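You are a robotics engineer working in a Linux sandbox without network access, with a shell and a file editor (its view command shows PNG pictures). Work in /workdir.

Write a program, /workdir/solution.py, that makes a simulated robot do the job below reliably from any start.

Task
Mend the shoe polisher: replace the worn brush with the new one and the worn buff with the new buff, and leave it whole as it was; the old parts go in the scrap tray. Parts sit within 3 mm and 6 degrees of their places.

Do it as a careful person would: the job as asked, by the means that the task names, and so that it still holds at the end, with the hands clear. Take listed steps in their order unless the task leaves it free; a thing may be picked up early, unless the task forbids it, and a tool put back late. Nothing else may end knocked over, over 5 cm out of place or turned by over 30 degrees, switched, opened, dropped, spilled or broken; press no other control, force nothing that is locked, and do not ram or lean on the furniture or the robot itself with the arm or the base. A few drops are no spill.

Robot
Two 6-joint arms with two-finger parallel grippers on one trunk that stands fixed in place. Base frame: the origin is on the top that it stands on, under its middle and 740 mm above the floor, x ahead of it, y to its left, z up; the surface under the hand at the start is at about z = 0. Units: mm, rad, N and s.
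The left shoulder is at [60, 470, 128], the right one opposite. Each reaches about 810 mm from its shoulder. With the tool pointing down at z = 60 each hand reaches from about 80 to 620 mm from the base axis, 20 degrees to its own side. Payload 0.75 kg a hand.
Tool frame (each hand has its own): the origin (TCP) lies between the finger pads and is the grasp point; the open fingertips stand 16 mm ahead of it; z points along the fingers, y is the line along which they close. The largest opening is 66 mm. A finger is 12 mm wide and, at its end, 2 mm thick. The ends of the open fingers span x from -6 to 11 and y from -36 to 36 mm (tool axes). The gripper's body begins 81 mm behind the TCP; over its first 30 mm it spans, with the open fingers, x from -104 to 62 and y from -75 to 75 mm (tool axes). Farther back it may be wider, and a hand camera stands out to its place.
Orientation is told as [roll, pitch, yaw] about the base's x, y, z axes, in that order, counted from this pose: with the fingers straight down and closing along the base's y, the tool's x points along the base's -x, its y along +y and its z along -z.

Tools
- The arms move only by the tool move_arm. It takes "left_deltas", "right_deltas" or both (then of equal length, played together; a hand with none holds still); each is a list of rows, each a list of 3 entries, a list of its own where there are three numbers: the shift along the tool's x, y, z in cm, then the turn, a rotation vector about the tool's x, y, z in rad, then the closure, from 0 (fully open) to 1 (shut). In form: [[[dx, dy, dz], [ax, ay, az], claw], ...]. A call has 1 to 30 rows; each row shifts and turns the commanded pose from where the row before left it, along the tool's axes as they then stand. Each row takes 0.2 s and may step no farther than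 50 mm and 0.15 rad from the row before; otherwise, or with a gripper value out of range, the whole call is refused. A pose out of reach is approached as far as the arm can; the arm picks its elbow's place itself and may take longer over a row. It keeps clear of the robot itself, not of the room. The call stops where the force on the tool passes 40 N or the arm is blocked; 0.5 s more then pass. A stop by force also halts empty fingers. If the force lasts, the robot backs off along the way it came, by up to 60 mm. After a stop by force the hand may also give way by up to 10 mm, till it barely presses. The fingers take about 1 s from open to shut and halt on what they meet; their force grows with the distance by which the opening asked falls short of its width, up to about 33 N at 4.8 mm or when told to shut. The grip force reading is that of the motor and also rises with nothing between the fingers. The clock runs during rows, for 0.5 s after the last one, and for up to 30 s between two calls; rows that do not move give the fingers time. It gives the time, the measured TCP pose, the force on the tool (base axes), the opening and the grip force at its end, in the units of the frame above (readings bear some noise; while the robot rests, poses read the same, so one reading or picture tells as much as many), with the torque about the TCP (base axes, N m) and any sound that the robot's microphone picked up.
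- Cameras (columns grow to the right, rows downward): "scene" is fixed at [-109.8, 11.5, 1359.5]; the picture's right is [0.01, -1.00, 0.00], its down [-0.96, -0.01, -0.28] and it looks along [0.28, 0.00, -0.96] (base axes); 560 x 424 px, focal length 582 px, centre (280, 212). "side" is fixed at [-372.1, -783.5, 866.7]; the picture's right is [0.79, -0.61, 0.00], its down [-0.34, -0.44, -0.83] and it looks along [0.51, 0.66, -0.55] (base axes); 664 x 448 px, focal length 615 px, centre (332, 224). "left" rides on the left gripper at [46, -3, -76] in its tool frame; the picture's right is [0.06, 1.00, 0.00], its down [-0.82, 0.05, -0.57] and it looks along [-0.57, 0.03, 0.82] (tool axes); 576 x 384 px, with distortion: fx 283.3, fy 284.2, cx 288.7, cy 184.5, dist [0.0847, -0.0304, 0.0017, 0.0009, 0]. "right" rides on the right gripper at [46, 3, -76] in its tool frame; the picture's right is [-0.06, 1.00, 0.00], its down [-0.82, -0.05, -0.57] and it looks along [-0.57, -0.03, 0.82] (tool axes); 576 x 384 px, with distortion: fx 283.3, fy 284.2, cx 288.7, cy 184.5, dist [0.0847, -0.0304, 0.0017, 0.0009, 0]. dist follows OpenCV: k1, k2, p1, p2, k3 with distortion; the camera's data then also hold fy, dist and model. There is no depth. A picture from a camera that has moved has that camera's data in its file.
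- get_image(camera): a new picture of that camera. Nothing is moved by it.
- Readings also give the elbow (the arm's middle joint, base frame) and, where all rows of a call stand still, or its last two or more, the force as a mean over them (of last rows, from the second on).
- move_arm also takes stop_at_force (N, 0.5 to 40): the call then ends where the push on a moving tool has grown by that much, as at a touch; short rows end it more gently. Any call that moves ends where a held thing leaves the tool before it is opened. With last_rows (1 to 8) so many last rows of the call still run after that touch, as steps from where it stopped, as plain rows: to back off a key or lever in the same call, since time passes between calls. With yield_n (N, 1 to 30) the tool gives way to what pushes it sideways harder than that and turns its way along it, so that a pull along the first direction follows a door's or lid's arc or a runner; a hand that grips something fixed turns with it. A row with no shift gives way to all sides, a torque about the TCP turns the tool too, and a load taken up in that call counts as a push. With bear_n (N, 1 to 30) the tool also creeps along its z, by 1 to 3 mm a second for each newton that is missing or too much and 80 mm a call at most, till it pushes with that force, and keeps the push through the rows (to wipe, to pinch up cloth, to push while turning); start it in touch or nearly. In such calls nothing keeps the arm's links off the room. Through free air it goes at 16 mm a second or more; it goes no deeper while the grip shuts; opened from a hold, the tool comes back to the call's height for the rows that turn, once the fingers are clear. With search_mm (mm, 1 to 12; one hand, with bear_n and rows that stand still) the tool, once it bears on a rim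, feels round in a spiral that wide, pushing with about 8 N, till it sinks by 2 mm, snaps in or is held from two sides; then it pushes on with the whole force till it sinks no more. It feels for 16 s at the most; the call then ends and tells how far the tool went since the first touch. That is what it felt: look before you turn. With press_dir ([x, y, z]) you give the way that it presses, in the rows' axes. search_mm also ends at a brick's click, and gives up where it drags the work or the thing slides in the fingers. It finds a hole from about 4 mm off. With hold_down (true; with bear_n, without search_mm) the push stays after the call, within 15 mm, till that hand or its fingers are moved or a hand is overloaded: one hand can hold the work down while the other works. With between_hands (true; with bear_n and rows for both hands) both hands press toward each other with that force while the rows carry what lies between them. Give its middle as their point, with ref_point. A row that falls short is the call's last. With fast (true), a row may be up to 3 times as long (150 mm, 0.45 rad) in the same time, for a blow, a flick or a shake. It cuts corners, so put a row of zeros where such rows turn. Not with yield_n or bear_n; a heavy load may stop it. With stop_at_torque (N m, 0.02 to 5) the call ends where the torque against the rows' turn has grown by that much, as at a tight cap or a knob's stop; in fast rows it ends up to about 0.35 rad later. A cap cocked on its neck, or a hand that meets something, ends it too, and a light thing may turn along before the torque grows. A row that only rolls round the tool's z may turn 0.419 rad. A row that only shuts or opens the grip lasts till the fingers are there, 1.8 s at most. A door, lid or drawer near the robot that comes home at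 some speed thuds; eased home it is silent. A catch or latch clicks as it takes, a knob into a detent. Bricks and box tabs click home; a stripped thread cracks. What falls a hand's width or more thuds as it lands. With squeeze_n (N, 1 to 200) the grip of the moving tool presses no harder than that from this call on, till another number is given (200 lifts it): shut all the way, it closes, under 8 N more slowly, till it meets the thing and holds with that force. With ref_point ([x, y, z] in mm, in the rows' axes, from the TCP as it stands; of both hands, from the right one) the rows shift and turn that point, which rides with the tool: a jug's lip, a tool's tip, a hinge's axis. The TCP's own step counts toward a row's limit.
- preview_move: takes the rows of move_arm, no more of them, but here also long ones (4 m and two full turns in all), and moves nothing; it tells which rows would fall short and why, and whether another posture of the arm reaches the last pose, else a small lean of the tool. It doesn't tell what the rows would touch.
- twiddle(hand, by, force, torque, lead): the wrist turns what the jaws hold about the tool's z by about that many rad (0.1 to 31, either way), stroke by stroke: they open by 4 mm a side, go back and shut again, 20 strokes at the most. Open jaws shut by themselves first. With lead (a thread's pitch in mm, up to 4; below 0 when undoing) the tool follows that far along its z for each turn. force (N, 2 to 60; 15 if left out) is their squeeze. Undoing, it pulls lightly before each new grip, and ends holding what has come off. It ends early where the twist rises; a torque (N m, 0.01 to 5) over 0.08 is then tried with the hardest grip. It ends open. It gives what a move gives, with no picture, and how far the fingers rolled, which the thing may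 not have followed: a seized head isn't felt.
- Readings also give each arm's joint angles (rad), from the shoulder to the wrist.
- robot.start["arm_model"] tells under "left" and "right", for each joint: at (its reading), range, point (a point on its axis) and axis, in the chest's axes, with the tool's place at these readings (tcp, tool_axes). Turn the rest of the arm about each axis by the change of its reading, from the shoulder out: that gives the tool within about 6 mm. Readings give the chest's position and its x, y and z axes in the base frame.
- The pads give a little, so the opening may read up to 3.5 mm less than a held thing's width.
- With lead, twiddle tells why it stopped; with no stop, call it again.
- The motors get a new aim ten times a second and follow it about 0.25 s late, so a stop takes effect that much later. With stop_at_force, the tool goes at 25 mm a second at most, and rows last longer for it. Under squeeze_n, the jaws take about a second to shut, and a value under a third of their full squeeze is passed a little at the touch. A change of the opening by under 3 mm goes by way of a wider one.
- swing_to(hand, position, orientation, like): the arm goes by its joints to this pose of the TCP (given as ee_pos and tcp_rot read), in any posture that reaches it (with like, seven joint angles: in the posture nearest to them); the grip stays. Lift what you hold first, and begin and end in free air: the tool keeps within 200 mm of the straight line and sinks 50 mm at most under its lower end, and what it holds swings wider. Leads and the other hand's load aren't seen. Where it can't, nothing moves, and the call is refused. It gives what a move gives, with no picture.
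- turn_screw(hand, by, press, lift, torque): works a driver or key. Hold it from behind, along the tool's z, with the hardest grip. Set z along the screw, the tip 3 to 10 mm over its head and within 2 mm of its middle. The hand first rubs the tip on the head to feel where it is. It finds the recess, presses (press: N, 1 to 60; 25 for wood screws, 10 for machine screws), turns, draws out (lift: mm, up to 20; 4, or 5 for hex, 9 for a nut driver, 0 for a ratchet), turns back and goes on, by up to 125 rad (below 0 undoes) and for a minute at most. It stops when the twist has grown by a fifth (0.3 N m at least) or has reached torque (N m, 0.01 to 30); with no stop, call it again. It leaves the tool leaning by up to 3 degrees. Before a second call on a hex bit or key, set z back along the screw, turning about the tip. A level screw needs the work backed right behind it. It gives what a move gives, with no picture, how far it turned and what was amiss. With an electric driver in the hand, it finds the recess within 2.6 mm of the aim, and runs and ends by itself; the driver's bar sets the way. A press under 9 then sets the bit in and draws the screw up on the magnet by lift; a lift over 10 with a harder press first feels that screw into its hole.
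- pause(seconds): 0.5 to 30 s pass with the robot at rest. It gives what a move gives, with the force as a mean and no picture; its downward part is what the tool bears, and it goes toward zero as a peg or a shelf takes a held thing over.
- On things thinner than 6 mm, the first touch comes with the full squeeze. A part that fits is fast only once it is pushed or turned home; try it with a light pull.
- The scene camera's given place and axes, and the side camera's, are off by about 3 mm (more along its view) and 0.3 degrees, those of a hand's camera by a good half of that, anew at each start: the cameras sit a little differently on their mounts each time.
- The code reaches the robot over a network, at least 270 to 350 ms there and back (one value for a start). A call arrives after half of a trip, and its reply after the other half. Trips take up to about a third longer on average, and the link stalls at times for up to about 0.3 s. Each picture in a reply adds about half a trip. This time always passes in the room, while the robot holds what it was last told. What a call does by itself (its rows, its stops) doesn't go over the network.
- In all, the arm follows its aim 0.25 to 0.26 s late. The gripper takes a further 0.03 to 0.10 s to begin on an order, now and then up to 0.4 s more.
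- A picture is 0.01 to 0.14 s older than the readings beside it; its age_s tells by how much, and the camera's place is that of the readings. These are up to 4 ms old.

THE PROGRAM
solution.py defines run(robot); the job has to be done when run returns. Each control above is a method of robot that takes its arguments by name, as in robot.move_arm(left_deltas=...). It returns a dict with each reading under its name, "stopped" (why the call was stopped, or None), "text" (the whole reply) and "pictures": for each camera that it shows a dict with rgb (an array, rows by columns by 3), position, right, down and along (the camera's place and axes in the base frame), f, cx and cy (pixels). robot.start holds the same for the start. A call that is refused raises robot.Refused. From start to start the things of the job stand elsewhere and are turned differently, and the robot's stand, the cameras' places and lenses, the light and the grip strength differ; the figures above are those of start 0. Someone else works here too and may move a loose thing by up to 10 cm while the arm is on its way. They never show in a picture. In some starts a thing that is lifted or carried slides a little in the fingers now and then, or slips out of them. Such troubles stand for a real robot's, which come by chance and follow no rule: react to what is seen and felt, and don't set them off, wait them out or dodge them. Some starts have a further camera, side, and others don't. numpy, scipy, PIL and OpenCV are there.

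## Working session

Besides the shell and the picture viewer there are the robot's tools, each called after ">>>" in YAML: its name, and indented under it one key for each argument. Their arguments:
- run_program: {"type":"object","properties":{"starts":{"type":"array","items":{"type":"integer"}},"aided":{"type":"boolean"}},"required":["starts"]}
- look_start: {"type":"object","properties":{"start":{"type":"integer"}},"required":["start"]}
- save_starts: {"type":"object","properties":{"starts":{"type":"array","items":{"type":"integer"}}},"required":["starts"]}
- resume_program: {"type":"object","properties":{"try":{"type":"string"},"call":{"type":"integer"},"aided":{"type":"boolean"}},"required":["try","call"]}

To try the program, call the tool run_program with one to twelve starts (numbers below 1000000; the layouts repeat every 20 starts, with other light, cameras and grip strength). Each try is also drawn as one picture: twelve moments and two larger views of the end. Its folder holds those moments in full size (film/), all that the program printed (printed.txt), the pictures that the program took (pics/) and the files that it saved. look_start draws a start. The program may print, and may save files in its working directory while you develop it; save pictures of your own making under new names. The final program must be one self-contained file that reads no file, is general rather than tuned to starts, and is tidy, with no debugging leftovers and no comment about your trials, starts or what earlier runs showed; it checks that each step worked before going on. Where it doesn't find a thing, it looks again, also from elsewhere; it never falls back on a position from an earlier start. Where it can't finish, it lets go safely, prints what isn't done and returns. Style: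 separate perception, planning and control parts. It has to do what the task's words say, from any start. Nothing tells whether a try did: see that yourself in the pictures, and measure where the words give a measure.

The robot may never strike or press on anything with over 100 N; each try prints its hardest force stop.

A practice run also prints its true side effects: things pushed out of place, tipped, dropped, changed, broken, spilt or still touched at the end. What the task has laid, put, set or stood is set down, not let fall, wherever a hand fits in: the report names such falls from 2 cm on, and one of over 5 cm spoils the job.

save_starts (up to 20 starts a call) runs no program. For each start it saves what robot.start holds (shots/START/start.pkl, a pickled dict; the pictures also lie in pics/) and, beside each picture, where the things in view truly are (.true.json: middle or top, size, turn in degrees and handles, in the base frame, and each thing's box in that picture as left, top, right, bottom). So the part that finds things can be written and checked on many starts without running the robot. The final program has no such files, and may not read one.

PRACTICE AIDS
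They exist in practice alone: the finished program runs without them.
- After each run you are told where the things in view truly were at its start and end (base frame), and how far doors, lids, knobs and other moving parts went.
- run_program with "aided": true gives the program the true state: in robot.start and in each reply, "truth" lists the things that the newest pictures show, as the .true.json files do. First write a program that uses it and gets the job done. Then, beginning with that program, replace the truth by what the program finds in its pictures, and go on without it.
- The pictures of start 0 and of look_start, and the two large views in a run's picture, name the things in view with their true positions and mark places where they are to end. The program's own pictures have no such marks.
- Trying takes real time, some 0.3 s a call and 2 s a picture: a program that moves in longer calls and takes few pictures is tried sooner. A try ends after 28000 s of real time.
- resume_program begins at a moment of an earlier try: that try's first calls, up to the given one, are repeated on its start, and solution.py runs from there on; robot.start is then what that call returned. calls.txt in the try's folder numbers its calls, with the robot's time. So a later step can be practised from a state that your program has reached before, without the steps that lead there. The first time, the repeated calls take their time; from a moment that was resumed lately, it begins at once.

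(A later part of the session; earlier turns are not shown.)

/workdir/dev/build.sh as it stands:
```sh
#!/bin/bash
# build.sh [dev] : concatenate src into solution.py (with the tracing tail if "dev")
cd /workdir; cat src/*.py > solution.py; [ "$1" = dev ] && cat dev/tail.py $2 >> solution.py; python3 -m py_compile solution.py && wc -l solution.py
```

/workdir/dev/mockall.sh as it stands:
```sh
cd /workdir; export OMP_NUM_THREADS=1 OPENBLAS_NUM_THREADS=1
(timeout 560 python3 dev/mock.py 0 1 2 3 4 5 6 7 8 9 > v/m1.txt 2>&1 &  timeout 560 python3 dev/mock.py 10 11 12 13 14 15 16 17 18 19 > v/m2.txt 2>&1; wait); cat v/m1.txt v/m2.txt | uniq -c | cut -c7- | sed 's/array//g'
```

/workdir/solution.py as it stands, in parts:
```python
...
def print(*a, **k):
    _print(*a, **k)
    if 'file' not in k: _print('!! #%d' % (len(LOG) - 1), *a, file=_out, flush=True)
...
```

>>> run_program:
  starts: [19,2,13,6,5,8,14,16]
  aided: true

```text
start 19: the program ran to its end; ended at 636 s after 279 calls; force stops 0; side effects: none; picture: runs/039_start19/film.png
truly, at the start (base frame, mm): new brush middle [346.0, 264.0, 63.0], turned 37.0 degrees; shaft spacer middle [285.0, 70.0, 95.0], turned 90.0 degrees; new buff middle [307.0, -325.0, 63.0], turned 23.0 degrees; shaft spacer middle [285.0, -220.0, 95.0], turned -90.0 degrees; end cap middle [285.0, 90.0, 95.0], turned 90.0 degrees; end cap middle [285.0, -240.0, 95.0], turned 90.0 degrees; worn brush middle [285.0, 44.0, 95.0], turned 90.0 degrees; worn buff middle [285.0, -194.0, 95.0], turned -90.0 degrees; scrap tray top [430.0, 10.0, 4.0], turned 102.0 degrees; wheel cradle middle [307.0, -325.0, 13.0], turned -67.0 degrees; scrap tray middle [430.0, 10.0, 15.0], turned 102.0 degrees; wheel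 cradle middle [346.0, 264.0, 13.0], turned -53.0 degrees; leaflet middle [634.0, -75.0, 133.0], turned -90.0 degrees; shoe nozzle middle [351.0, 435.0, 43.0], turned -90.0 degrees
truly, at the end (base frame, mm): new brush middle [346.0, 264.0, 63.0], turned 37.0 degrees; shaft spacer middle [285.0, 70.0, 95.0], turned 90.0 degrees; new buff middle [285.0, -194.0, 95.0], turned 0.0 degrees; shaft spacer middle [285.0, -219.0, 95.0], turned 0.0 degrees; end cap middle [285.0, 90.0, 95.0], turned 90.0 degrees; end cap middle [285.0, -240.0, 95.0], turned 180.0 degrees; worn brush middle [285.0, 44.0, 95.0], turned 90.0 degrees; worn buff middle [447.0, -59.0, 22.0], turned 78.0 degrees; scrap tray top [430.0, 10.0, 4.0], turned 102.0 degrees; shoe nozzle middle [351.0, 435.0, 43.0], turned -90.0 degrees; shoe nozzle middle [351.0, 515.0, 43.0], turned -90.0 degrees; long air tube middle [460.0, 515.0, 70.0], turned -90.0 degrees; scent cartridge middle [245.0, 515.0, 20.0], turned -90.0 degrees; timer knob middle [245.0, 435.0, 9.0], turned -90.0 degrees; short air tube middle [460.0, 435.0, 45.0], turned -90.0 degrees; wheel cradle middle [310.0, -335.0, 13.0], turned -66.0 degrees
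Trying again: the buff spacer was hemmed in.
OK spacer -44 104 None
Trying again: the buff cap was hemmed in.
OK cap -20 125 None

start 2: the program ran to its end; ended at 457 s after 197 calls; force stops 0; side effects: none; picture: runs/039_start2/film.png
truly, at the start (base frame, mm): new brush middle [349.0, 215.0, 63.0], turned -23.0 degrees; shaft spacer middle [235.0, 120.0, 95.0], turned 90.0 degrees; new buff middle [355.0, -244.0, 63.0], turned -13.0 degrees; shaft spacer middle [235.0, -170.0, 95.0], turned -90.0 degrees; end cap middle [235.0, 140.0, 95.0], turned 90.0 degrees; end cap middle [235.0, -190.0, 95.0], turned 90.0 degrees; worn brush middle [235.0, 94.0, 95.0], turned 90.0 degrees; worn buff middle [235.0, -144.0, 95.0], turned -90.0 degrees; scrap tray top [405.0, -25.0, 4.0], turned -90.0 degrees; wheel cradle middle [349.0, 215.0, 13.0], turned -113.0 degrees; scrap tray middle [405.0, -25.0, 15.0], turned -90.0 degrees; wheel cradle middle [355.0, -244.0, 13.0], turned -103.0 degrees; leaflet middle [586.0, -39.0, 133.0], turned -90.0 degrees; shoe nozzle middle [301.0, 485.0, 43.0], turned -90.0 degrees
truly, at the end (base frame, mm): new brush middle [235.0, 94.0, 95.0], turned 0.0 degrees; shaft spacer middle [235.0, 119.0, 95.0], turned 0.0 degrees; new buff middle [355.0, -244.0, 63.0], turned -13.0 degrees; shaft spacer middle [235.0, -170.0, 95.0], turned -90.0 degrees; end cap middle [101.0, 154.0, 12.0], turned 60.0 degrees; end cap middle [235.0, -190.0, 95.0], turned 90.0 degrees; worn brush middle [404.0, -88.0, 22.0], turned 90.0 degrees; worn buff middle [235.0, -144.0, 95.0], turned -90.0 degrees; scrap tray top [405.0, -25.0, 4.0], turned -90.0 degrees; shoe nozzle middle [301.0, 485.0, 43.0], turned -90.0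 degrees; shoe nozzle middle [301.0, 565.0, 43.0], turned -90.0 degrees; short air tube middle [410.0, 485.0, 45.0], turned -90.0 degrees; long air tube middle [410.0, 565.0, 70.0], turned -90.0 degrees; timer knob middle [195.0, 485.0, 9.0], turned -90.0 degrees; scent cartridge middle [195.0, 565.0, 20.0], turned -90.0 degrees; wheel cradle middle [355.0, -244.0, 13.0], turned -103.0 degrees
Trying again: the brush spacer was hemmed in.
OK spacer -30 110 None
NOT PLANTED cap 20 120 0

start 13: the program ran to its end; ended at 448 s after 190 calls; force stops 0; side effects: none; picture: runs/039_start13/film.png
truly, at the start (base frame, mm): new brush middle [262.0, 226.0, 63.0], turned 19.0 degrees; shaft spacer middle [235.0, 70.0, 95.0], turned 90.0 degrees; new buff middle [322.0, -363.0, 63.0], turned 38.0 degrees; shaft spacer middle [235.0, -220.0, 95.0], turned -90.0 degrees; end cap middle [235.0, 90.0, 95.0], turned 90.0 degrees; end cap middle [235.0, -240.0, 95.0], turned 90.0 degrees; worn brush middle [235.0, 44.0, 95.0], turned 90.0 degrees; worn buff middle [235.0, -194.0, 95.0], turned -90.0 degrees; scrap tray top [405.0, -75.0, 4.0], turned -90.0 degrees; wheel cradle middle [262.0, 226.0, 13.0], turned -71.0 degrees; scrap tray middle [405.0, -75.0, 15.0], turned -90.0 degrees; wheel cradle middle [322.0, -363.0, 13.0], turned -52.0 degrees; leaflet middle [591.0, -128.0, 133.0], turned -91.0 degrees; shoe nozzle middle [301.0, 435.0, 43.0], turned -90.0 degrees
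truly, at the end (base frame, mm): new brush middle [235.0, 44.0, 95.0], turned 0.0 degrees; shaft spacer middle [235.0, 69.0, 95.0], turned 0.0 degrees; new buff middle [322.0, -363.0, 63.0], turned 38.0 degrees; shaft spacer middle [235.0, -220.0, 95.0], turned -90.0 degrees; end cap middle [44.0, 154.0, 12.0], turned 150.0 degrees; end cap middle [235.0, -240.0, 95.0], turned 90.0 degrees; worn brush middle [408.0, -4.0, 22.0], turned 91.0 degrees; worn buff middle [235.0, -194.0, 95.0], turned -90.0 degrees; scrap tray top [405.0, -75.0, 4.0], turned -90.0 degrees; shoe nozzle middle [301.0, 435.0, 43.0], turned -90.0 degrees; shoe nozzle middle [301.0, 515.0, 43.0], turned -90.0 degrees; long air tube middle [410.0, 515.0, 70.0], turned -90.0 degrees; short air tube middle [410.0, 435.0, 45.0], turned -90.0 degrees; scent cartridge middle [195.0, 515.0, 20.0], turned -90.0 degrees; wheel cradle middle [322.0, -363.0, 13.0], turned -52.0 degrees; timer knob middle [195.0, 435.0, 9.0], turned -90.0 degrees
Trying again: the brush spacer was hemmed in.
OK spacer -20 140 None
NOT PLANTED cap -10 110 None

start 6: the program ran to its end; ended at 470 s after 211 calls; force stops 0; side effects: none; picture: runs/039_start6/film.png
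truly, at the start (base frame, mm): new brush middle [360.0, 342.0, 63.0], turned 1.0 degrees; shaft spacer middle [285.0, 120.0, 95.0], turned 90.0 degrees; new buff middle [425.0, -354.0, 63.0], turned 29.0 degrees; shaft spacer middle [285.0, -170.0, 95.0], turned -90.0 degrees; end cap middle [285.0, 140.0, 95.0], turned 90.0 degrees; end cap middle [285.0, -190.0, 95.0], turned 90.0 degrees; worn brush middle [285.0, 94.0, 95.0], turned 90.0 degrees; worn buff middle [285.0, -144.0, 95.0], turned -90.0 degrees; scrap tray top [439.0, -125.0, 4.0], turned -86.0 degrees; scrap tray middle [439.0, -125.0, 15.0], turned -86.0 degrees; wheel cradle middle [360.0, 342.0, 13.0], turned -89.0 degrees; wheel cradle middle [425.0, -354.0, 13.0], turned -61.0 degrees; leaflet middle [637.0, -37.0, 133.0], turned -91.0 degrees
truly, at the end (base frame, mm): new brush middle [360.0, 342.0, 63.0], turned 1.0 degrees; shaft spacer middle [285.0, 120.0, 95.0], turned 90.0 degrees; new buff middle [285.0, -144.0, 95.0], turned -180.0 degrees; shaft spacer middle [285.0, -169.0, 95.0], turned 0.0 degrees; end cap middle [285.0, 140.0, 95.0], turned 90.0 degrees; end cap middle [175.0, -226.0, 12.0], turned -165.0 degrees; worn brush middle [285.0, 94.0, 95.0], turned 90.0 degrees; worn buff middle [438.0, -65.0, 22.0], turned 93.0 degrees; scrap tray top [439.0, -125.0, 4.0], turned -86.0 degrees; shoe nozzle middle [351.0, 485.0, 43.0], turned -90.0 degrees; shoe nozzle middle [351.0, 565.0, 43.0], turned -90.0 degrees; timer knob middle [245.0, 485.0, 9.0], turned -90.0 degrees; short air tube middle [460.0, 485.0, 45.0], turned -90.0 degrees; long air tube middle [460.0, 565.0, 70.0], turned -90.0 degrees; scent cartridge middle [245.0, 565.0, 20.0], turned -90.0 degrees; wheel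 cradle middle [360.0, 342.0, 13.0], turned -89.0 degrees
Trying again: the buff spacer was hemmed in.
OK spacer -50 100 None
NOT PLANTED cap -40 100 45

start 5: the program ran to its end; ended at 494 s after 207 calls; force stops 0; side effects: none; picture: runs/039_start5/film.png
truly, at the start (base frame, mm): new brush middle [279.0, 282.0, 63.0], turned -38.0 degrees; shaft spacer middle [235.0, 170.0, 95.0], turned 90.0 degrees; new buff middle [286.0, -353.0, 63.0], turned -20.0 degrees; shaft spacer middle [235.0, -120.0, 95.0], turned -90.0 degrees; end cap middle [235.0, 190.0, 95.0], turned 90.0 degrees; end cap middle [235.0, -140.0, 95.0], turned 90.0 degrees; worn brush middle [235.0, 144.0, 95.0], turned 90.0 degrees; worn buff middle [235.0, -94.0, 95.0], turned -90.0 degrees; scrap tray top [405.0, 25.0, 4.0], turned -90.0 degrees; wheel cradle middle [279.0, 282.0, 13.0], turned -128.0 degrees; scrap tray middle [405.0, 25.0, 15.0], turned -90.0 degrees; leaflet middle [584.0, 25.0, 133.0], turned -90.0 degrees; wheel cradle middle [286.0, -353.0, 13.0], turned -110.0 degrees; shoe nozzle middle [301.0, 535.0, 43.0], turned -90.0 degrees; short air tube middle [410.0, 535.0, 45.0], turned -90.0 degrees
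truly, at the end (base frame, mm): new brush middle [279.0, 282.0, 63.0], turned -38.0 degrees; shaft spacer middle [235.0, 170.0, 95.0], turned 90.0 degrees; new buff middle [235.0, -94.0, 95.0], turned 180.0 degrees; shaft spacer middle [235.0, -120.0, 95.0], turned 0.0 degrees; end cap middle [235.0, 190.0, 95.0], turned 90.0 degrees; end cap middle [126.0, -178.0, 12.0], turned 60.0 degrees; worn brush middle [235.0, 144.0, 95.0], turned 90.0 degrees; worn buff middle [406.0, -39.0, 22.0], turned 89.0 degrees; scrap tray top [405.0, 25.0, 4.0], turned -90.0 degrees; shoe nozzle middle [301.0, 535.0, 43.0], turned -90.0 degrees; wheel cradle middle [286.0, -353.0, 13.0], turned -110.0 degrees; short air tube middle [410.0, 535.0, 45.0], turned -90.0 degrees; shoe nozzle middle [301.0, 615.0, 43.0], turned -90.0 degrees; long air tube middle [410.0, 615.0, 70.0], turned -90.0 degrees; timer knob middle [195.0, 535.0, 9.0], turned -90.0 degrees; wheel cradle middle [279.0, 282.0, 13.0], turned -128.0 degrees
Trying again: the buff spacer was hemmed in.
OK spacer -10 115 None
NOT PLANTED cap 0 135 90

start 8: the program ran to its end; ended at 493 s after 209 calls; force stops 0; side effects: none; picture: runs/039_start8/film.png
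truly, at the start (base frame, mm): new brush middle [280.0, 312.0, 63.0], turned 39.0 degrees; shaft spacer middle [235.0, 170.0, 95.0], turned 90.0 degrees; new buff middle [401.0, -284.0, 63.0], turned -27.0 degrees; shaft spacer middle [235.0, -120.0, 95.0], turned -90.0 degrees; end cap middle [235.0, 190.0, 95.0], turned 90.0 degrees; end cap middle [235.0, -140.0, 95.0], turned 90.0 degrees; worn brush middle [235.0, 144.0, 95.0], turned 90.0 degrees; worn buff middle [235.0, -94.0, 95.0], turned -90.0 degrees; scrap tray top [405.0, 25.0, 4.0], turned -90.0 degrees; wheel cradle middle [280.0, 312.0, 13.0], turned -51.0 degrees; scrap tray middle [405.0, 25.0, 15.0], turned -90.0 degrees; leaflet middle [588.0, 30.0, 133.0], turned -91.0 degrees; wheel cradle middle [401.0, -284.0, 13.0], turned -117.0 degrees; shoe nozzle middle [301.0, 535.0, 43.0], turned -90.0 degrees
truly, at the end (base frame, mm): new brush middle [235.0, 144.0, 95.0], turned 0.0 degrees; shaft spacer middle [235.0, 169.0, 95.0], turned 180.0 degrees; new buff middle [401.0, -284.0, 63.0], turned -27.0 degrees; shaft spacer middle [235.0, -120.0, 95.0], turned -90.0 degrees; end cap middle [124.0, 201.0, 12.0], turned 128.0 degrees; end cap middle [235.0, -140.0, 95.0], turned 90.0 degrees; worn brush middle [406.0, 96.0, 22.0], turned 91.0 degrees; worn buff middle [235.0, -94.0, 95.0], turned -90.0 degrees; scrap tray top [405.0, 25.0, 4.0], turned -90.0 degrees; shoe nozzle middle [301.0, 535.0, 43.0], turned -90.0 degrees; short air tube middle [410.0, 535.0, 45.0], turned -90.0 degrees; shoe nozzle middle [301.0, 615.0, 43.0], turned -90.0 degrees; long air tube middle [410.0, 615.0, 70.0], turned -90.0 degrees; wheel cradle middle [280.0, 312.0, 13.0], turned -51.0 degrees; timer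 knob middle [195.0, 535.0, 9.0], turned -90.0 degrees; scent cartridge middle [195.0, 615.0, 20.0], turned -90.0 degrees
OK spacer -60 110 None
NOT PLANTED cap -30 115 0

start 14: the program ran to its end; ended at 578 s after 270 calls; force stops 0; side effects: none; picture: runs/039_start14/film.png
truly, at the start (base frame, mm): new brush middle [398.0, 375.0, 63.0], turned -35.0 degrees; shaft spacer middle [285.0, 170.0, 95.0], turned 90.0 degrees; new buff middle [323.0, -285.0, 63.0], turned -7.0 degrees; shaft spacer middle [285.0, -120.0, 95.0], turned -90.0 degrees; end cap middle [285.0, 190.0, 95.0], turned 90.0 degrees; end cap middle [285.0, -140.0, 95.0], turned 90.0 degrees; worn brush middle [285.0, 144.0, 95.0], turned 90.0 degrees; worn buff middle [285.0, -94.0, 95.0], turned -90.0 degrees; scrap tray top [425.0, 75.0, 4.0], turned 97.0 degrees; scrap tray middle [425.0, 75.0, 15.0], turned 97.0 degrees; wheel cradle middle [398.0, 375.0, 13.0], turned -125.0 degrees; wheel cradle middle [323.0, -285.0, 13.0], turned -97.0 degrees; leaflet middle [638.0, 54.0, 133.0], turned -88.0 degrees; shoe nozzle middle [351.0, 535.0, 43.0], turned -90.0 degrees
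truly, at the end (base frame, mm): new brush middle [398.0, 375.0, 63.0], turned -35.0 degrees; shaft spacer middle [285.0, 170.0, 95.0], turned 90.0 degrees; new buff middle [285.0, -94.0, 95.0], turned 0.0 degrees; shaft spacer middle [285.0, -119.0, 95.0], turned 0.0 degrees; end cap middle [285.0, 190.0, 95.0], turned 90.0 degrees; end cap middle [285.0, -140.0, 95.0], turned 0.0 degrees; worn brush middle [285.0, 144.0, 95.0], turned 90.0 degrees; worn buff middle [433.0, 6.0, 22.0], turned 97.0 degrees; scrap tray top [425.0, 75.0, 4.0], turned 97.0 degrees; shoe nozzle middle [351.0, 535.0, 43.0], turned -90.0 degrees; shoe nozzle middle [351.0, 615.0, 43.0], turned -90.0 degrees; timer knob middle [245.0, 535.0, 9.0], turned -90.0 degrees; wheel cradle middle [398.0, 375.0, 13.0], turned -125.0 degrees; short air tube middle [460.0, 535.0, 45.0], turned -90.0 degrees; wheel cradle middle [323.0, -285.0, 13.0], turned -97.0 degrees; scent cartridge middle [245.0, 615.0, 20.0], turned -90.0 degrees
Trying again: the buff spacer was hemmed in.
OK spacer -35 120 None
Trying again: the buff cap was hemmed in.
OK cap -50 105 None

start 16: the program ran to its end; ended at 419 s after 185 calls; force stops 0; side effects: none; picture: runs/039_start16/film.png
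truly, at the start (base frame, mm): new brush middle [398.0, 387.0, 63.0], turned 23.0 degrees; shaft spacer middle [285.0, 170.0, 95.0], turned 90.0 degrees; new buff middle [311.0, -206.0, 63.0], turned 14.0 degrees; shaft spacer middle [285.0, -120.0, 95.0], turned -90.0 degrees; end cap middle [285.0, 190.0, 95.0], turned 90.0 degrees; end cap middle [285.0, -140.0, 95.0], turned 90.0 degrees; worn brush middle [285.0, 144.0, 95.0], turned 90.0 degrees; worn buff middle [285.0, -94.0, 95.0], turned -90.0 degrees; scrap tray top [455.0, 25.0, 4.0], turned -90.0 degrees; wheel cradle middle [311.0, -206.0, 13.0], turned -76.0 degrees; scrap tray middle [455.0, 25.0, 15.0], turned -90.0 degrees; wheel cradle middle [398.0, 387.0, 13.0], turned -67.0 degrees; leaflet middle [640.0, 27.0, 133.0], turned -92.0 degrees; shoe nozzle middle [351.0, 535.0, 43.0], turned -90.0 degrees
truly, at the end (base frame, mm): new brush middle [285.0, 144.0, 95.0], turned 0.0 degrees; shaft spacer middle [285.0, 169.0, 95.0], turned 0.0 degrees; new buff middle [311.0, -206.0, 63.0], turned 14.0 degrees; shaft spacer middle [285.0, -120.0, 95.0], turned -90.0 degrees; end cap middle [175.0, 252.0, 12.0], turned -91.0 degrees; end cap middle [285.0, -140.0, 95.0], turned 90.0 degrees; worn brush middle [454.0, 90.0, 22.0], turned 91.0 degrees; worn buff middle [285.0, -94.0, 95.0], turned -90.0 degrees; scrap tray top [455.0, 25.0, 4.0], turned -90.0 degrees; shoe nozzle middle [351.0, 535.0, 43.0], turned -90.0 degrees; timer knob middle [245.0, 535.0, 9.0], turned -90.0 degrees; shoe nozzle middle [351.0, 615.0, 43.0], turned -90.0 degrees; wheel cradle middle [398.0, 387.0, 13.0], turned -67.0 degrees; short air tube middle [460.0, 535.0, 45.0], turned -90.0 degrees; long air tube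 middle [460.0, 615.0, 70.0], turned -90.0 degrees; wheel cradle middle [311.0, -206.0, 13.0], turned -76.0 degrees
NOT PLANTED spacer -25 150 0
NOT PLANTED cap -25 100 90
```

```bash
cd /workdir && grep -H -B0 "no way" runs/039_*/trace.txt; grep -c "no free route" runs/039_*/trace.txt; grep -H "L0 " runs/039_*/trace.txt | cut -c1-150; cp -r src /tmp/src039; bash dev/build.sh; cat dev/gmap.py
```

```text
runs/039_start13/trace.txt:no way to plant
--
runs/039_start16/trace.txt:no way to set down
--
runs/039_start16/trace.txt:no way to set down
--
runs/039_start2/trace.txt:no way to plant
--
runs/039_start5/trace.txt:no way to set down
--
runs/039_start6/trace.txt:no way to set down
--
runs/039_start8/trace.txt:no way to set down
runs/039_start13/trace.txt:0
runs/039_start14/trace.txt:0
runs/039_start16/trace.txt:0
runs/039_start19/trace.txt:0
runs/039_start2/trace.txt:0
runs/039_start5/trace.txt:0
runs/039_start6/trace.txt:0
runs/039_start8/trace.txt:0
2212 solution.py
# map of where a fallen spacer/cap can be grasped, and with what finger clearance
import sys
ARGS=sys.argv[1:]; sys.argv=sys.argv[:1]
src=open('/workdir/dev/mock.py').read().split("if __name__")[0]; exec(src)
def state(i,e):
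    job,r=setup(i); end=job.ends[e]; rep=Repair(job,end)
    for step,part in((rep.make_way,end.new),(rep.park,end.cap),(rep.park,end.spacer),(rep.make_way,end.new),(rep.scrap,end.worn),(rep.mount,end.new)): step(part)
    return job,rep,end
def probe(job,rep,part,pose):
    part.pose=pose
    if job.room.distances(pose.apply(part.kind.skin),[part]).min()<0: return '  #'
    tool,shift=rep.plan.taking(part,False)
    if tool is None: return '  X'
    op=opening_for(part) if shift is None else opening_to_nip(part)
    b,f,l=rep.plan.clearances([tool,tool.along(-STANDOFF)],op,[part])
    if shift is not None:
        part.pose=pose.moved(shift); t2,s2=rep.plan.taking(part,False)
        mark='s' if t2 and s2 is None else 'S'
        return ('%3s'%(mark+'%d'%np.floor(f.min()))) if f.min()<3 else '  '+mark
    return '%3d'%np.floor(f.min()) if f.min()<3 else '  .'
if __name__=='__main__':
    i,e,name=int(ARGS[0]),int(ARGS[1]),ARGS[2]; yaw=float(ARGS[3]) if ARGS[3:] else None
    job,rep,end=state(i,e); part=getattr(end,name); c=job.room.polisher.p; s=np.sign(end.pose.axis[1])
    if name=='cap': end.spacer.pose=end.pose.along(SPACER.seat)
    print('centre',c,'cap',end.cap.pose.p.round(),'cradle',end.new.cradle.p.round())
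    ys=range(0,217,12); print('    ',*['%3d'%y for y in ys],sep=''); t=time.time(); cells=[]
    for x in range(96,-97,-12):
        row=[]
        for y in ys:
            p=np.array([c[0]+x,c[1]+s*y,0]); p[2]=job.room.floor(p)
            row.append(probe(job,rep,part,Pose(p+UP*part.kind.half,np.eye(3)) if yaw is None else Pose(p+UP*part.kind.radius,frame(heading(np.radians(yaw))))))
        print('%4d'%x,*row,sep=''); cells+=row
    print('%.0fs'%(time.time()-t),'X',cells.count('  X'),'tight',sum(x.strip() in('-2','-1','0') for x in cells),'free',len(cells)-cells.count('  #'))
```

```bash
cd /workdir && bash dev/mockall.sh 2>&1 | cut -c1-260 | grep -v '^layout' | awk '{print substr($0,1,60)}'
```

```text
1 layout 0 [235.  25.] [([403., 326.]), ([ 274., -289.])] su
1    173 calls 1236 rows 25s cap@92,226 a[6 0] q[-0.7  1.1 -
1 layout 1 [285.  25.] [([387., 355.]), ([ 498., -277.])] su
1    174 calls 1239 rows 30s cap@155,230 a[-6 -3] q[0.7 1.1 
1 layout 2 [235. -25.] [([349., 215.]), ([ 355., -244.])] su
1    171 calls 1202 rows 32s cap@119,180 a[ 6 -3] q[-1.1  0.
1 layout 3 [235. -75.] [([225., 252.]), ([ 315., -390.])] su
1    177 calls 1379 rows 29s cap@41,156 a[ 6 -3] q[-0.9  0.9
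1 layout 4 [235.  25.] [([397., 231.]), ([ 287., -319.])] su
1    174 calls 1234 rows 29s cap@92,226 a[6 0] q[-0.7  1.1 -
1 layout 5 [235.  25.] [([279., 282.]), ([ 286., -353.])] su
1    177 calls 1331 rows 28s cap@92,226 a[6 0] q[-0.7  1.1 -
1 layout 6 [285. -25.] [([360., 342.]), ([ 425., -354.])] su
1    175 calls 1302 rows 35s cap@155,180 a[-6 -3] q[0.8 1.1 
1 layout 7 [285.  25.] [([316., 270.]), ([ 338., -319.])] su
1    185 calls 1328 rows 29s cap@142,178 a[ 6 -3] q[-1.1  0.
1 layout 8 [235.  25.] [([280., 312.]), ([ 401., -284.])] su
1    176 calls 1279 rows 27s cap@92,227 a[6 0] q[-0.7  1.1 -
1 layout 9 [ 285. -125.] [([384., 216.]), ([ 480., -425.])] 
1    175 calls 1263 rows 29s cap@154,80 a[-6 -3] q[0.8 1.1 1
1 layout 10 [ 285. -125.] [([324., 235.]), ([ 351., -415.])]
1    180 calls 1409 rows 41s cap@64,158 a[ 6 -3] q[-1.   0.9
1 layout 11 [185.  25.] [([191., 312.]), ([ 215., -196.])] s
1    184 calls 1356 rows 25s cap@68,226 a[6 0] q[-0.7  1.2 -
1 layout 12 [ 285. -125.] [([468., 196.]), ([ 332., -442.])]
1    175 calls 1258 rows 31s cap@155,80 a[-6 -3] q[0.8 1.1 1
1 layout 13 [235. -75.] [([262., 226.]), ([ 322., -363.])] s
1    176 calls 1326 rows 29s cap@40,156 a[ 6 -3] q[-0.9  0.9
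1 layout 14 [285.  25.] [([398., 375.]), ([ 323., -285.])] s
1    175 calls 1274 rows 28s cap@155,230 a[-6 -3] q[0.7 1.1 
1 layout 15 [285. -25.] [([363., 271.]), ([ 279., -252.])] s
1    183 calls 1343 rows 31s cap@169,154 a[ 6 -3] q[-1.1  0.
1 layout 16 [285.  25.] [([398., 387.]), ([ 311., -206.])] s
1    185 calls 1329 rows 29s cap@154,230 a[-6 -3] q[0.7 1.1 
1 layout 17 [285. -25.] [([501., 280.]), ([ 304., -309.])] s
1    172 calls 1213 rows 30s cap@155,180 a[-6 -3] q[0.8 1.1 
1 layout 18 [235. -75.] [([258., 146.]), ([ 295., -421.])] s
1    185 calls 1371 rows 25s cap@40,156 a[ 6 -3] q[-0.9  0.9
1 layout 19 [285. -75.] [([346., 264.]), ([ 307., -325.])] s
1    187 calls 1347 rows 28s cap@129,130 a[-6 -3] q[0.8 1.  
```

```bash
cd /workdir && cat src/b_view.py src/d_survey.py src/f_figure.py
```

```text
# =============================================================================
# Perception: pictures
# =============================================================================
FINGER_SECTIONS = [(17, -4, 10, 2), (1, -7, 14.5, 6.5), (-15, -10, 19, 11), (-30, -15, 23.5, 16.5),
                   (-45, -20, 28, 22), (-60, -22, 30, 24)]
"""A finger's cross-sections: tool z, least and greatest tool x, thickness."""

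WOOD = np.array([0.07, -0.24])
COLOURS = {"green": (-1.5, -0.2, -0.2, 0.28), "red": (0.24, 4.0, -0.1, 0.6), "brown": (0.22, 0.9, -0.8, -0.12),
           "yellow": (-0.1, 0.24, -3.0, -0.36), "table": (-0.07, 0.08, -0.12, 0.08)}
"""Ranges of log(red / green) and log(blue / green), counted from those of the table's wood."""


class View:
    """A picture, taken from a Stand or from a Linkage whose fingers hide part of it."""

    def __init__(self, picture, carrier, joints=None, opening=0.0):
        self.rgb = np.asarray(picture["rgb"], np.float32)
        self.height, self.width = self.rgb.shape[:2]
        self.focal = np.array([picture["f"], picture.get("fy", picture["f"])], float)
        self.centre = np.array([picture["cx"], picture["cy"]], float) - 0.5
        self.dist = np.array(picture.get("dist", np.zeros(5)), float)
        self.carrier, self.joints, self.opening = carrier, joints, opening
        if joints is not None:
            self.joints = carrier.solve(camera_reading(picture) * carrier.mount.inverse(), joints)
        self.place()
        self.covered = np.zeros((self.height, self.width), np.uint8)
        if joints is not None:
            self._cover_fingers()
        red, green, blue = cv2.split(cv2.GaussianBlur(self.rgb, (0, 0), 0.7))
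        self.tones = cv2.merge([(red + green + blue) / 3, 1.3 * (red - green), 1.3 * (green - blue)])
        self.redness = np.log((red + 6) * (blue + 6) / (green + 6) ** 2)
        self._edge_maps, self._chroma, self._sums = None, None, {}

    def place(self):
        """Work out the camera's pose from what is now known of its carrier's errors."""
        self.pose = self.carrier.true_camera(self.joints, self.carrier.errors)
        self.tool = None if self.joints is None else self.carrier.true_tool(self.joints)

    def _cover_fingers(self):
        for side in (-1, 1):
            corners = np.array([[x, side * (self.opening / 2 + y), z]
                                for z, x0, x1, thick in FINGER_SECTIONS
                                for x in (x0, x1) for y in (0, thick)])
            seen = self.pose.local(self.tool.apply(corners))
            pixels = seen[:, :2] / np.maximum(seen[:, 2:], 8.0) * self.focal + self.centre
            cv2.fillConvexPoly(self.covered, cv2.convexHull(pixels.astype(np.int32)), 1)
        self.covered = cv2.dilate(self.covered, np.ones((9, 9), np.uint8))

    def project(self, points):
        seen = self.pose.local(points)
        xy = seen[..., :2] / np.maximum(seen[..., 2:], 1.0)
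        x, y = xy[..., 0], xy[..., 1]
        r2 = np.minimum(x * x + y * y, 2.0)
        k1, k2, p1, p2, k3 = self.dist
        gain = 1 + r2 * (k1 + r2 * (k2 + r2 * k3))
        bent = np.stack([x * gain + 2 * p1 * x * y + p2 * (r2 + 2 * x * x),
                         y * gain + p1 * (r2 + 2 * y * y) + 2 * p2 * x * y], -1)
        return bent * self.focal + self.centre

    def slopes(self, pixels):
        """The pixels' places on the plane one unit ahead of the camera."""
        bent = (np.asarray(pixels, float).reshape(-1, 1, 2) - self.centre) / self.focal
        return cv2.undistortPoints(bent, np.eye(3), self.dist)[:, 0]

    def rays(self, pixels):
        """Unit directions in the base frame through these pixels."""
        xy = self.slopes(pixels)
        rays = np.column_stack([xy, np.ones(len(xy))]) @ self.pose.R.T
        return rays / np.linalg.norm(rays, axis=1, keepdims=True)

    def at_height(self, pixels, z):
        """Where the rays through these pixels reach the height z."""
        rays = self.rays(pixels)
        return self.pose.p + rays * ((z - self.pose.p[2]) / np.minimum(rays[:, 2:], -1e-3))

    def pixel_size(self, point):
        return max(self.pose.local(point)[2], 30.0) / self.focal[0]

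    def shows(self, points, margin=3):
        """Which points lie in the picture and not behind a finger."""
        pixels = np.round(self.project(points)).astype(int)
        limit = np.array([self.width, self.height]) - 1
        shown = np.all((pixels >= margin) & (pixels <= limit - margin), -1)
        shown &= self.pose.local(points)[..., 2] > 25
        pixels = np.clip(pixels, 0, limit)
        covered = self.covered[pixels[..., 1], pixels[..., 0]] > 0
        if self.tool is not None:
            covered &= np.abs(self.tool.local(points)[..., 1]) > self.opening / 2 - 3
        return shown & ~covered

    def sample(self, image, pixels, how=cv2.INTER_LINEAR):
        """The image's values at an array of pixel positions."""
        flat = np.asarray(pixels, np.float32).reshape(len(pixels), -1, 2)
        values = cv2.remap(image, flat, None, how, borderMode=cv2.BORDER_REPLICATE)
        return values.reshape(pixels.shape[:-1] + image.shape[2:])

    def coloured(self, colour):
        """Which pixels have this colour."""
        if self._chroma is None:
            logs = np.log(cv2.GaussianBlur(self.rgb, (0, 0), 0.9) + 6)
            chroma = logs[..., [0, 2]] - logs[..., 1:2]
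            wood = np.all(np.abs(chroma - WOOD) < 0.15, -1) & (logs[..., 1] > np.median(logs[..., 1]))
            reference = np.median(chroma[wood], 0) if wood.sum() > 2000 else WOOD
            self._chroma = chroma - reference, logs[..., 1] - np.percentile(logs[..., 1], 80)
        (chroma, light), (r0, r1, b0, b1) = self._chroma, COLOURS[colour]
        inside = (chroma[..., 0] > r0) & (chroma[..., 0] < r1) & (chroma[..., 1] > b0) & (chroma[..., 1] < b1)
        return inside & (self.covered == 0) & (light > (-0.8 if colour == "table" else -2.3))

    def running_sums(self, colour):
        """Along each row, the sum of the evidence for a thing of this colour; bare table counts against."""
        if colour not in self._sums:
            filled = cv2.morphologyEx(self.coloured(colour).astype(np.uint8), cv2.MORPH_CLOSE, np.ones((7, 7)))
            evidence = np.pad(np.where(self.coloured("table"), -0.7, filled), 1)
            self._sums[colour] = (np.cumsum(evidence, 1) - evidence / 2).astype(np.float32)
        return self._sums[colour]

    def blobs(self, mask, height, least):
        """The places, at this height, of the mask's patches that cover at least so many square mm."""
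        mask = cv2.morphologyEx(mask.astype(np.uint8), cv2.MORPH_CLOSE, np.ones((3, 3)))
        _, _, stats, middles = cv2.connectedComponentsWithStats(mask)
        if len(stats) < 2:
            return []
        places = self.at_height(middles[1:], height)
        areas = stats[1:, 4] * (self.pose.local(places)[:, 2] / self.focal[0]) ** 2
        return [places[i] for i in np.argsort(-areas) if areas[i] > least and on_bench(places[i])]

    def edge_maps(self, count=12):
        """For each direction of a normal, how strong an edge there is near each pixel (0 to 1)."""
        if self._edge_maps is None:
            light = cv2.GaussianBlur(self.tones[..., 0], (0, 0), 4) + 20
            gx = cv2.Sobel(self.tones, cv2.CV_32F, 1, 0, scale=1 / 8) / light[..., None]
            gy = cv2.Sobel(self.tones, cv2.CV_32F, 0, 1, scale=1 / 8) / light[..., None]
            xx, xy, yy = (cv2.GaussianBlur((a * b).sum(2), (0, 0), 0.8)
                          for a, b in ((gx, gx), (gx, gy), (gy, gy)))
            maps = []
            for angle in np.arange(count) * np.pi / count:
                c, s = float(np.cos(angle)), float(np.sin(angle))
                across = c * c * xx + 2 * c * s * xy + s * s * yy
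                strength = np.sqrt(np.maximum(across - 4 * (xx + yy - across), 0))
                maps.append(strength / (strength + 0.04))
            self._edge_maps = np.array(maps)
        return self._edge_maps


# =============================================================================
# Perception: calibrating the arms on what their cameras see
# =============================================================================
class Survey:
    """Pictures of the room at rest, adjusted together to find the errors of their carriers."""

    def __init__(self):
        self.views, self.slopes, self.marks, self.links = [], [], [], []
        self.points = np.zeros((0, 3))
        self.support = {}

    def add(self, view):
        """Find the picture's features, and link them with those of the earlier pictures."""
        light = view.rgb.mean(2)
        mask = cv2.erode(((light > 0.3 * np.median(light)) & (view.covered == 0)).astype(np.uint8),
                         np.ones((5, 5)))
        spots, marks = cv2.SIFT_create(1800, 3, 0.008, 12).detectAndCompute(light.astype(np.uint8), mask)
        if len(spots) < 30:
            return
        marks = np.sqrt(marks / marks.sum(1, keepdims=True))
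        slopes = view.slopes(np.array([spot.pt for spot in spots]) - 0.25)
        first, earlier = sum(map(len, self.slopes)), 0
        for old_slopes, old_marks in zip(self.slopes, self.marks):
            likeness = marks @ old_marks.T
            two = np.sqrt(np.maximum(1 - np.partition(likeness, -2, axis=1)[:, -2:], 0))
            new = np.flatnonzero(two[:, 1] < 0.77 * two[:, 0])
            old = likeness[new].argmax(1)
            if len(new) >= 12:
                _, agree = cv2.findEssentialMat(slopes[new], old_slopes[old], np.eye(3),
                                                cv2.RANSAC, 0.999, 1.2 / view.focal[0])
                if agree is not None and agree.sum() >= 12:
                    self.links.append(np.column_stack([first + new, earlier + old])[agree[:, 0] > 0])
            earlier += len(old_slopes)
        self.views.append(view)
        self.slopes.append(slopes)
        self.marks.append(marks)

    def _tracks(self):
        """For each sighting of a linked feature: its picture, its point and its slopes."""
        pictures = np.repeat(np.arange(len(self.views)), [len(s) for s in self.slopes])
        links = np.vstack(self.links)
        graph = sparse.coo_matrix((np.ones(len(links)), links.T), shape=(len(pictures),) * 2)
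        _, points = connected_components(graph, directed=False)
        sizes = np.bincount(points)
        distinct = np.bincount(np.unique(points * len(self.views) + pictures) // len(self.views))
        keep = ((sizes > 1) & (sizes == distinct))[points]
        return pictures[keep], np.unique(points[keep], return_inverse=True)[1], np.vstack(self.slopes)[keep]

    def _rates(self, carriers):
        """How each camera's pose changes with each error."""
        rows = []
        for view in self.views:
            row = []
            for carrier in carriers:
                block = np.zeros((6, len(carrier.errors)))
                for i, step in enumerate(np.diag(carrier.spread * 0.01) if carrier is view.carrier else ()):
                    moved = carrier.true_camera(view.joints, carrier.errors + step)
                    block[:, i] = view.pose.step_to(moved) / step[i]
                row.append(block)
            rows.append(np.hstack(row))
        return np.array(rows)

    def adjust(self):
        """Bundle adjustment of the carriers' errors and the points; the table is put at z = 0."""
        if not self.links:
            return
        picture, point, slopes = self._tracks()
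        carriers = list(dict.fromkeys(view.carrier for view in self.views))
        spread = np.concatenate([carrier.spread for carrier in carriers])
        focal = np.array([view.focal[0] for view in self.views])[picture]
        per_point = sparse.csr_matrix((np.ones(len(point)), (point, np.arange(len(point)))))

        def summed(values):
            return (per_point @ values.reshape(len(values), -1)).reshape((-1,) + values.shape[1:])

        for stage, blur in enumerate(np.repeat([20, 10, 5, 2.5, 1.2, 0.7], 4)):
            eyes = np.array([view.pose.p for view in self.views])[picture]
            axes = np.array([view.pose.R for view in self.views])[picture]
            if stage % 4 == 0 and blur > 2:
                rays = np.einsum("nij,nj->ni", axes, np.column_stack([slopes, np.ones(len(slopes))]))
                rays /= np.linalg.norm(rays, axis=1, keepdims=True)
                across = 1.001 * np.eye(3) - rays[:, :, None] * rays[:, None]
                places = np.linalg.solve(summed(across), summed(across @ (eyes + 350 * rays)[..., None]))[..., 0]
            sight = places[point] - eyes
            seen = np.einsum("nji,nj->ni", axes, sight)
            depth = np.maximum(seen[:, 2:], 20)
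            miss = (slopes - seen[:, :2] / depth) * focal[:, None]
            misfit = np.linalg.norm(miss, axis=1) / blur
            weight = ((seen[:, 2] > 30) / (1 + misfit ** 2) ** (2 if blur < 2 else 1) / blur ** 2)[:, None, None]
            lens = np.concatenate([np.broadcast_to(np.eye(2), (len(seen), 2, 2)),
                                   -(seen[:, :2] / depth)[..., None]], 2) * (focal[:, None] / depth)[..., None]
            by_point = lens @ axes.transpose(0, 2, 1)
            by_error = np.concatenate([-by_point, by_point @ cross_matrices(sight)], 2) @ self._rates(carriers)[picture]

            weighted = (weight * by_point).transpose(0, 2, 1)
            firmness = summed(weighted @ by_point) + np.eye(3) / 150 ** 2
            pull = summed(weighted @ miss[..., None])
            if blur < 5:
                on_table = 0.2 / (2 * blur) ** 2 / (1 + (places[:, 2] / (2 * blur)) ** 2) ** 2
                firmness[:, 2, 2] += on_table
                pull[:, 2, 0] -= on_table * places[:, 2]
            coupling = summed(weighted @ by_error)
            follow = np.linalg.solve(firmness, coupling)
            flat, flat_follow = (weight * by_error).reshape(-1, len(spread)), follow.reshape(-1, len(spread))
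            errors = np.concatenate([carrier.errors for carrier in carriers])
            step = np.linalg.solve(
                flat.T @ by_error.reshape(flat.shape) - coupling.reshape(flat_follow.shape).T @ flat_follow
                + np.diag(spread ** -2.0),
                flat.T @ miss.ravel() - flat_follow.T @ pull.ravel() - errors / spread ** 2)
            places += np.linalg.solve(firmness, pull)[..., 0] - follow @ step
            for carrier in carriers:
                carrier.errors, step = carrier.errors + step[:len(carrier.errors)], step[len(carrier.errors):]
            for view in self.views:
                view.place()

        sound = misfit < 1.5
        sharp = np.linalg.eigvalsh(firmness)[:, 0] > 1 / 5 ** 2
        self.points = places[(np.bincount(point, sound) >= 3) & sharp]
        counts = np.bincount(picture, sound, len(self.views))
        self.support = {carrier: sum(count >= 25 for count, view in zip(counts, self.views) if view.carrier is carrier)
                        for carrier in carriers}


# =============================================================================
# Perception: finding a thing by its colours
# =============================================================================
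class Figure:
    """Convex pieces, each a colour and its corners, about a level z axis with x pointing up."""

    def __init__(self, *pieces):
        self.pieces = pieces

    def cover(self, views, pose, shifts):
        """For each shift of the pose, the evidence within the pieces' silhouettes; and their area."""
        evidence, area = np.zeros(len(shifts)), 1e-6
        for view, (colour, corners) in itertools.product(views, self.pieces):
            placed = pose.apply(corners)
            if view.pose.local(placed)[:, 2].min() < 45:
                continue
            hull = placed[cv2.convexHull(view.project(placed).astype(np.float32), returnPoints=False)[:, 0]]
            ring = np.vstack([np.linspace(a, b, int(np.linalg.norm(b - a) / 4) + 1, endpoint=False)
                              for a, b in zip(hull, np.roll(hull, -1, 0))])
            pixels = view.project(ring + shifts[:, None])
            rise = (np.roll(pixels[..., 1], -1, 1) - np.roll(pixels[..., 1], 1, 1)) / 2
            rise *= view.pixel_size(pose.p) ** 2
            evidence += (view.sample(view.running_sums(colour), pixels + 1) * rise).sum(1)
            area += pixels[0, :, 0] @ rise[0]
        return evidence, area

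    def match(self, views, guess, reach, swing):
        """The best pose within reach of the guess, and turned by no more than swing from it."""
        for _ in range(5):
            shifts, best = grid(reach, reach / 6), None
            for angle in np.linspace(-swing, swing, 2 * int(max(2, swing / 0.09)) + 1):
                turned = guess.nudged(np.array([0, 0, 0, 0, 0, angle]))
                evidence, area = self.cover(views, turned, shifts)
                evidence -= 1e-3 * (np.linalg.norm(shifts, axis=1) + 50 * abs(angle))
                if best is None or evidence.max() > best[0]:
                    best = evidence.max(), area, turned.moved(shifts[evidence.argmax()])
            guess, reach, swing = best[2], reach / 2.5, min(swing / 2, 0.12)
        return Fit(guess, best[0] / best[1], best[1])

    def find(self, view, height):
        """The best match anywhere on the bench."""
        colour, corners = self.pieces[0]
        _, length, width = np.ptp(corners, axis=0)
        places = view.blobs(view.coloured(colour), height, 0.12 * length * width)[:4]
        fits = [self.match([view], Pose(place, frame([0, 1, 0])), 0.35 * max(length, width), np.pi / 2)
                for place in places]
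        return max(fits, key=lambda fit: fit.score, default=Fit(None, 0.0, 0.0))


def drum_corners(radius, low, high):
    return np.vstack([circle(radius, low), circle(radius, high)])


def box_corners(*ranges):
    return np.array(list(itertools.product(*ranges)), float)


POLISHER_FIGURE = Figure(
    ("green", np.vstack([drum_corners(50, -55, 55), drum_corners(30, -75, 75),
                         box_corners((-90, -85), (-56, 56), (-66, 66))])),
    ("red", drum_corners(14, 152, 176)), ("red", drum_corners(14, -176, -152)))
TRAY_FIGURE = Figure(("red", np.vstack([box_corners((-15, 15), (-60, 60), (-145, 145)),
                                        box_corners((-15, 15), (-67.5, 67.5), (-138, 138))])))
WHEEL_FIGURES = {colour: Figure((colour, drum_corners(54, -18, 18))) for colour in ("brown", "yellow")}
```

```bash
cd /workdir && python3 - <<'EOF'
import ast,re
s=open('solution.py').read(); t=ast.parse(s)
names=[]
for n in ast.walk(t):
    if isinstance(n,(ast.FunctionDef,ast.ClassDef)): names.append(n.name)
for n in t.body:
    if isinstance(n,ast.Assign):
        for x in ast.walk(n.targets[0]):
            if isinstance(x,ast.Name): names.append(x.id)
print('unused:',[n for n in set(names) if len(re.findall(r'\b'+n+r'\b',s))<2 and not n.startswith('__')])
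print('open/truth:',re.findall(r'.*(?:open\(|truth|pickle|sleep).*',s))
print('comments:',re.findall(r'#.*[a-z].*',s))
EOF
python3 -m pyflakes solution.py 2>&1 | head
```

```text
unused: ['run']
open/truth: []
comments: ['# Geometry', '# Perception: pictures', '# Perception: calibrating the arms on what their cameras see', '# Perception: fitting the outline of a known body', '# Perception: finding a thing by its colours', '# Perception: the things of the job', '# Planning: the room', '# Planning: the hand', '# Control', '# too much for a sag: the robot has changed the aim', '# The job', '# -- finding ------------------------------------------------------------------------------', '# -- taking -------------------------------------------------------------------------------', '# what hems the part in may also hide it', '# -- steps --------------------------------------------------------------------------------']
python3.13: No module named pyflakes
```

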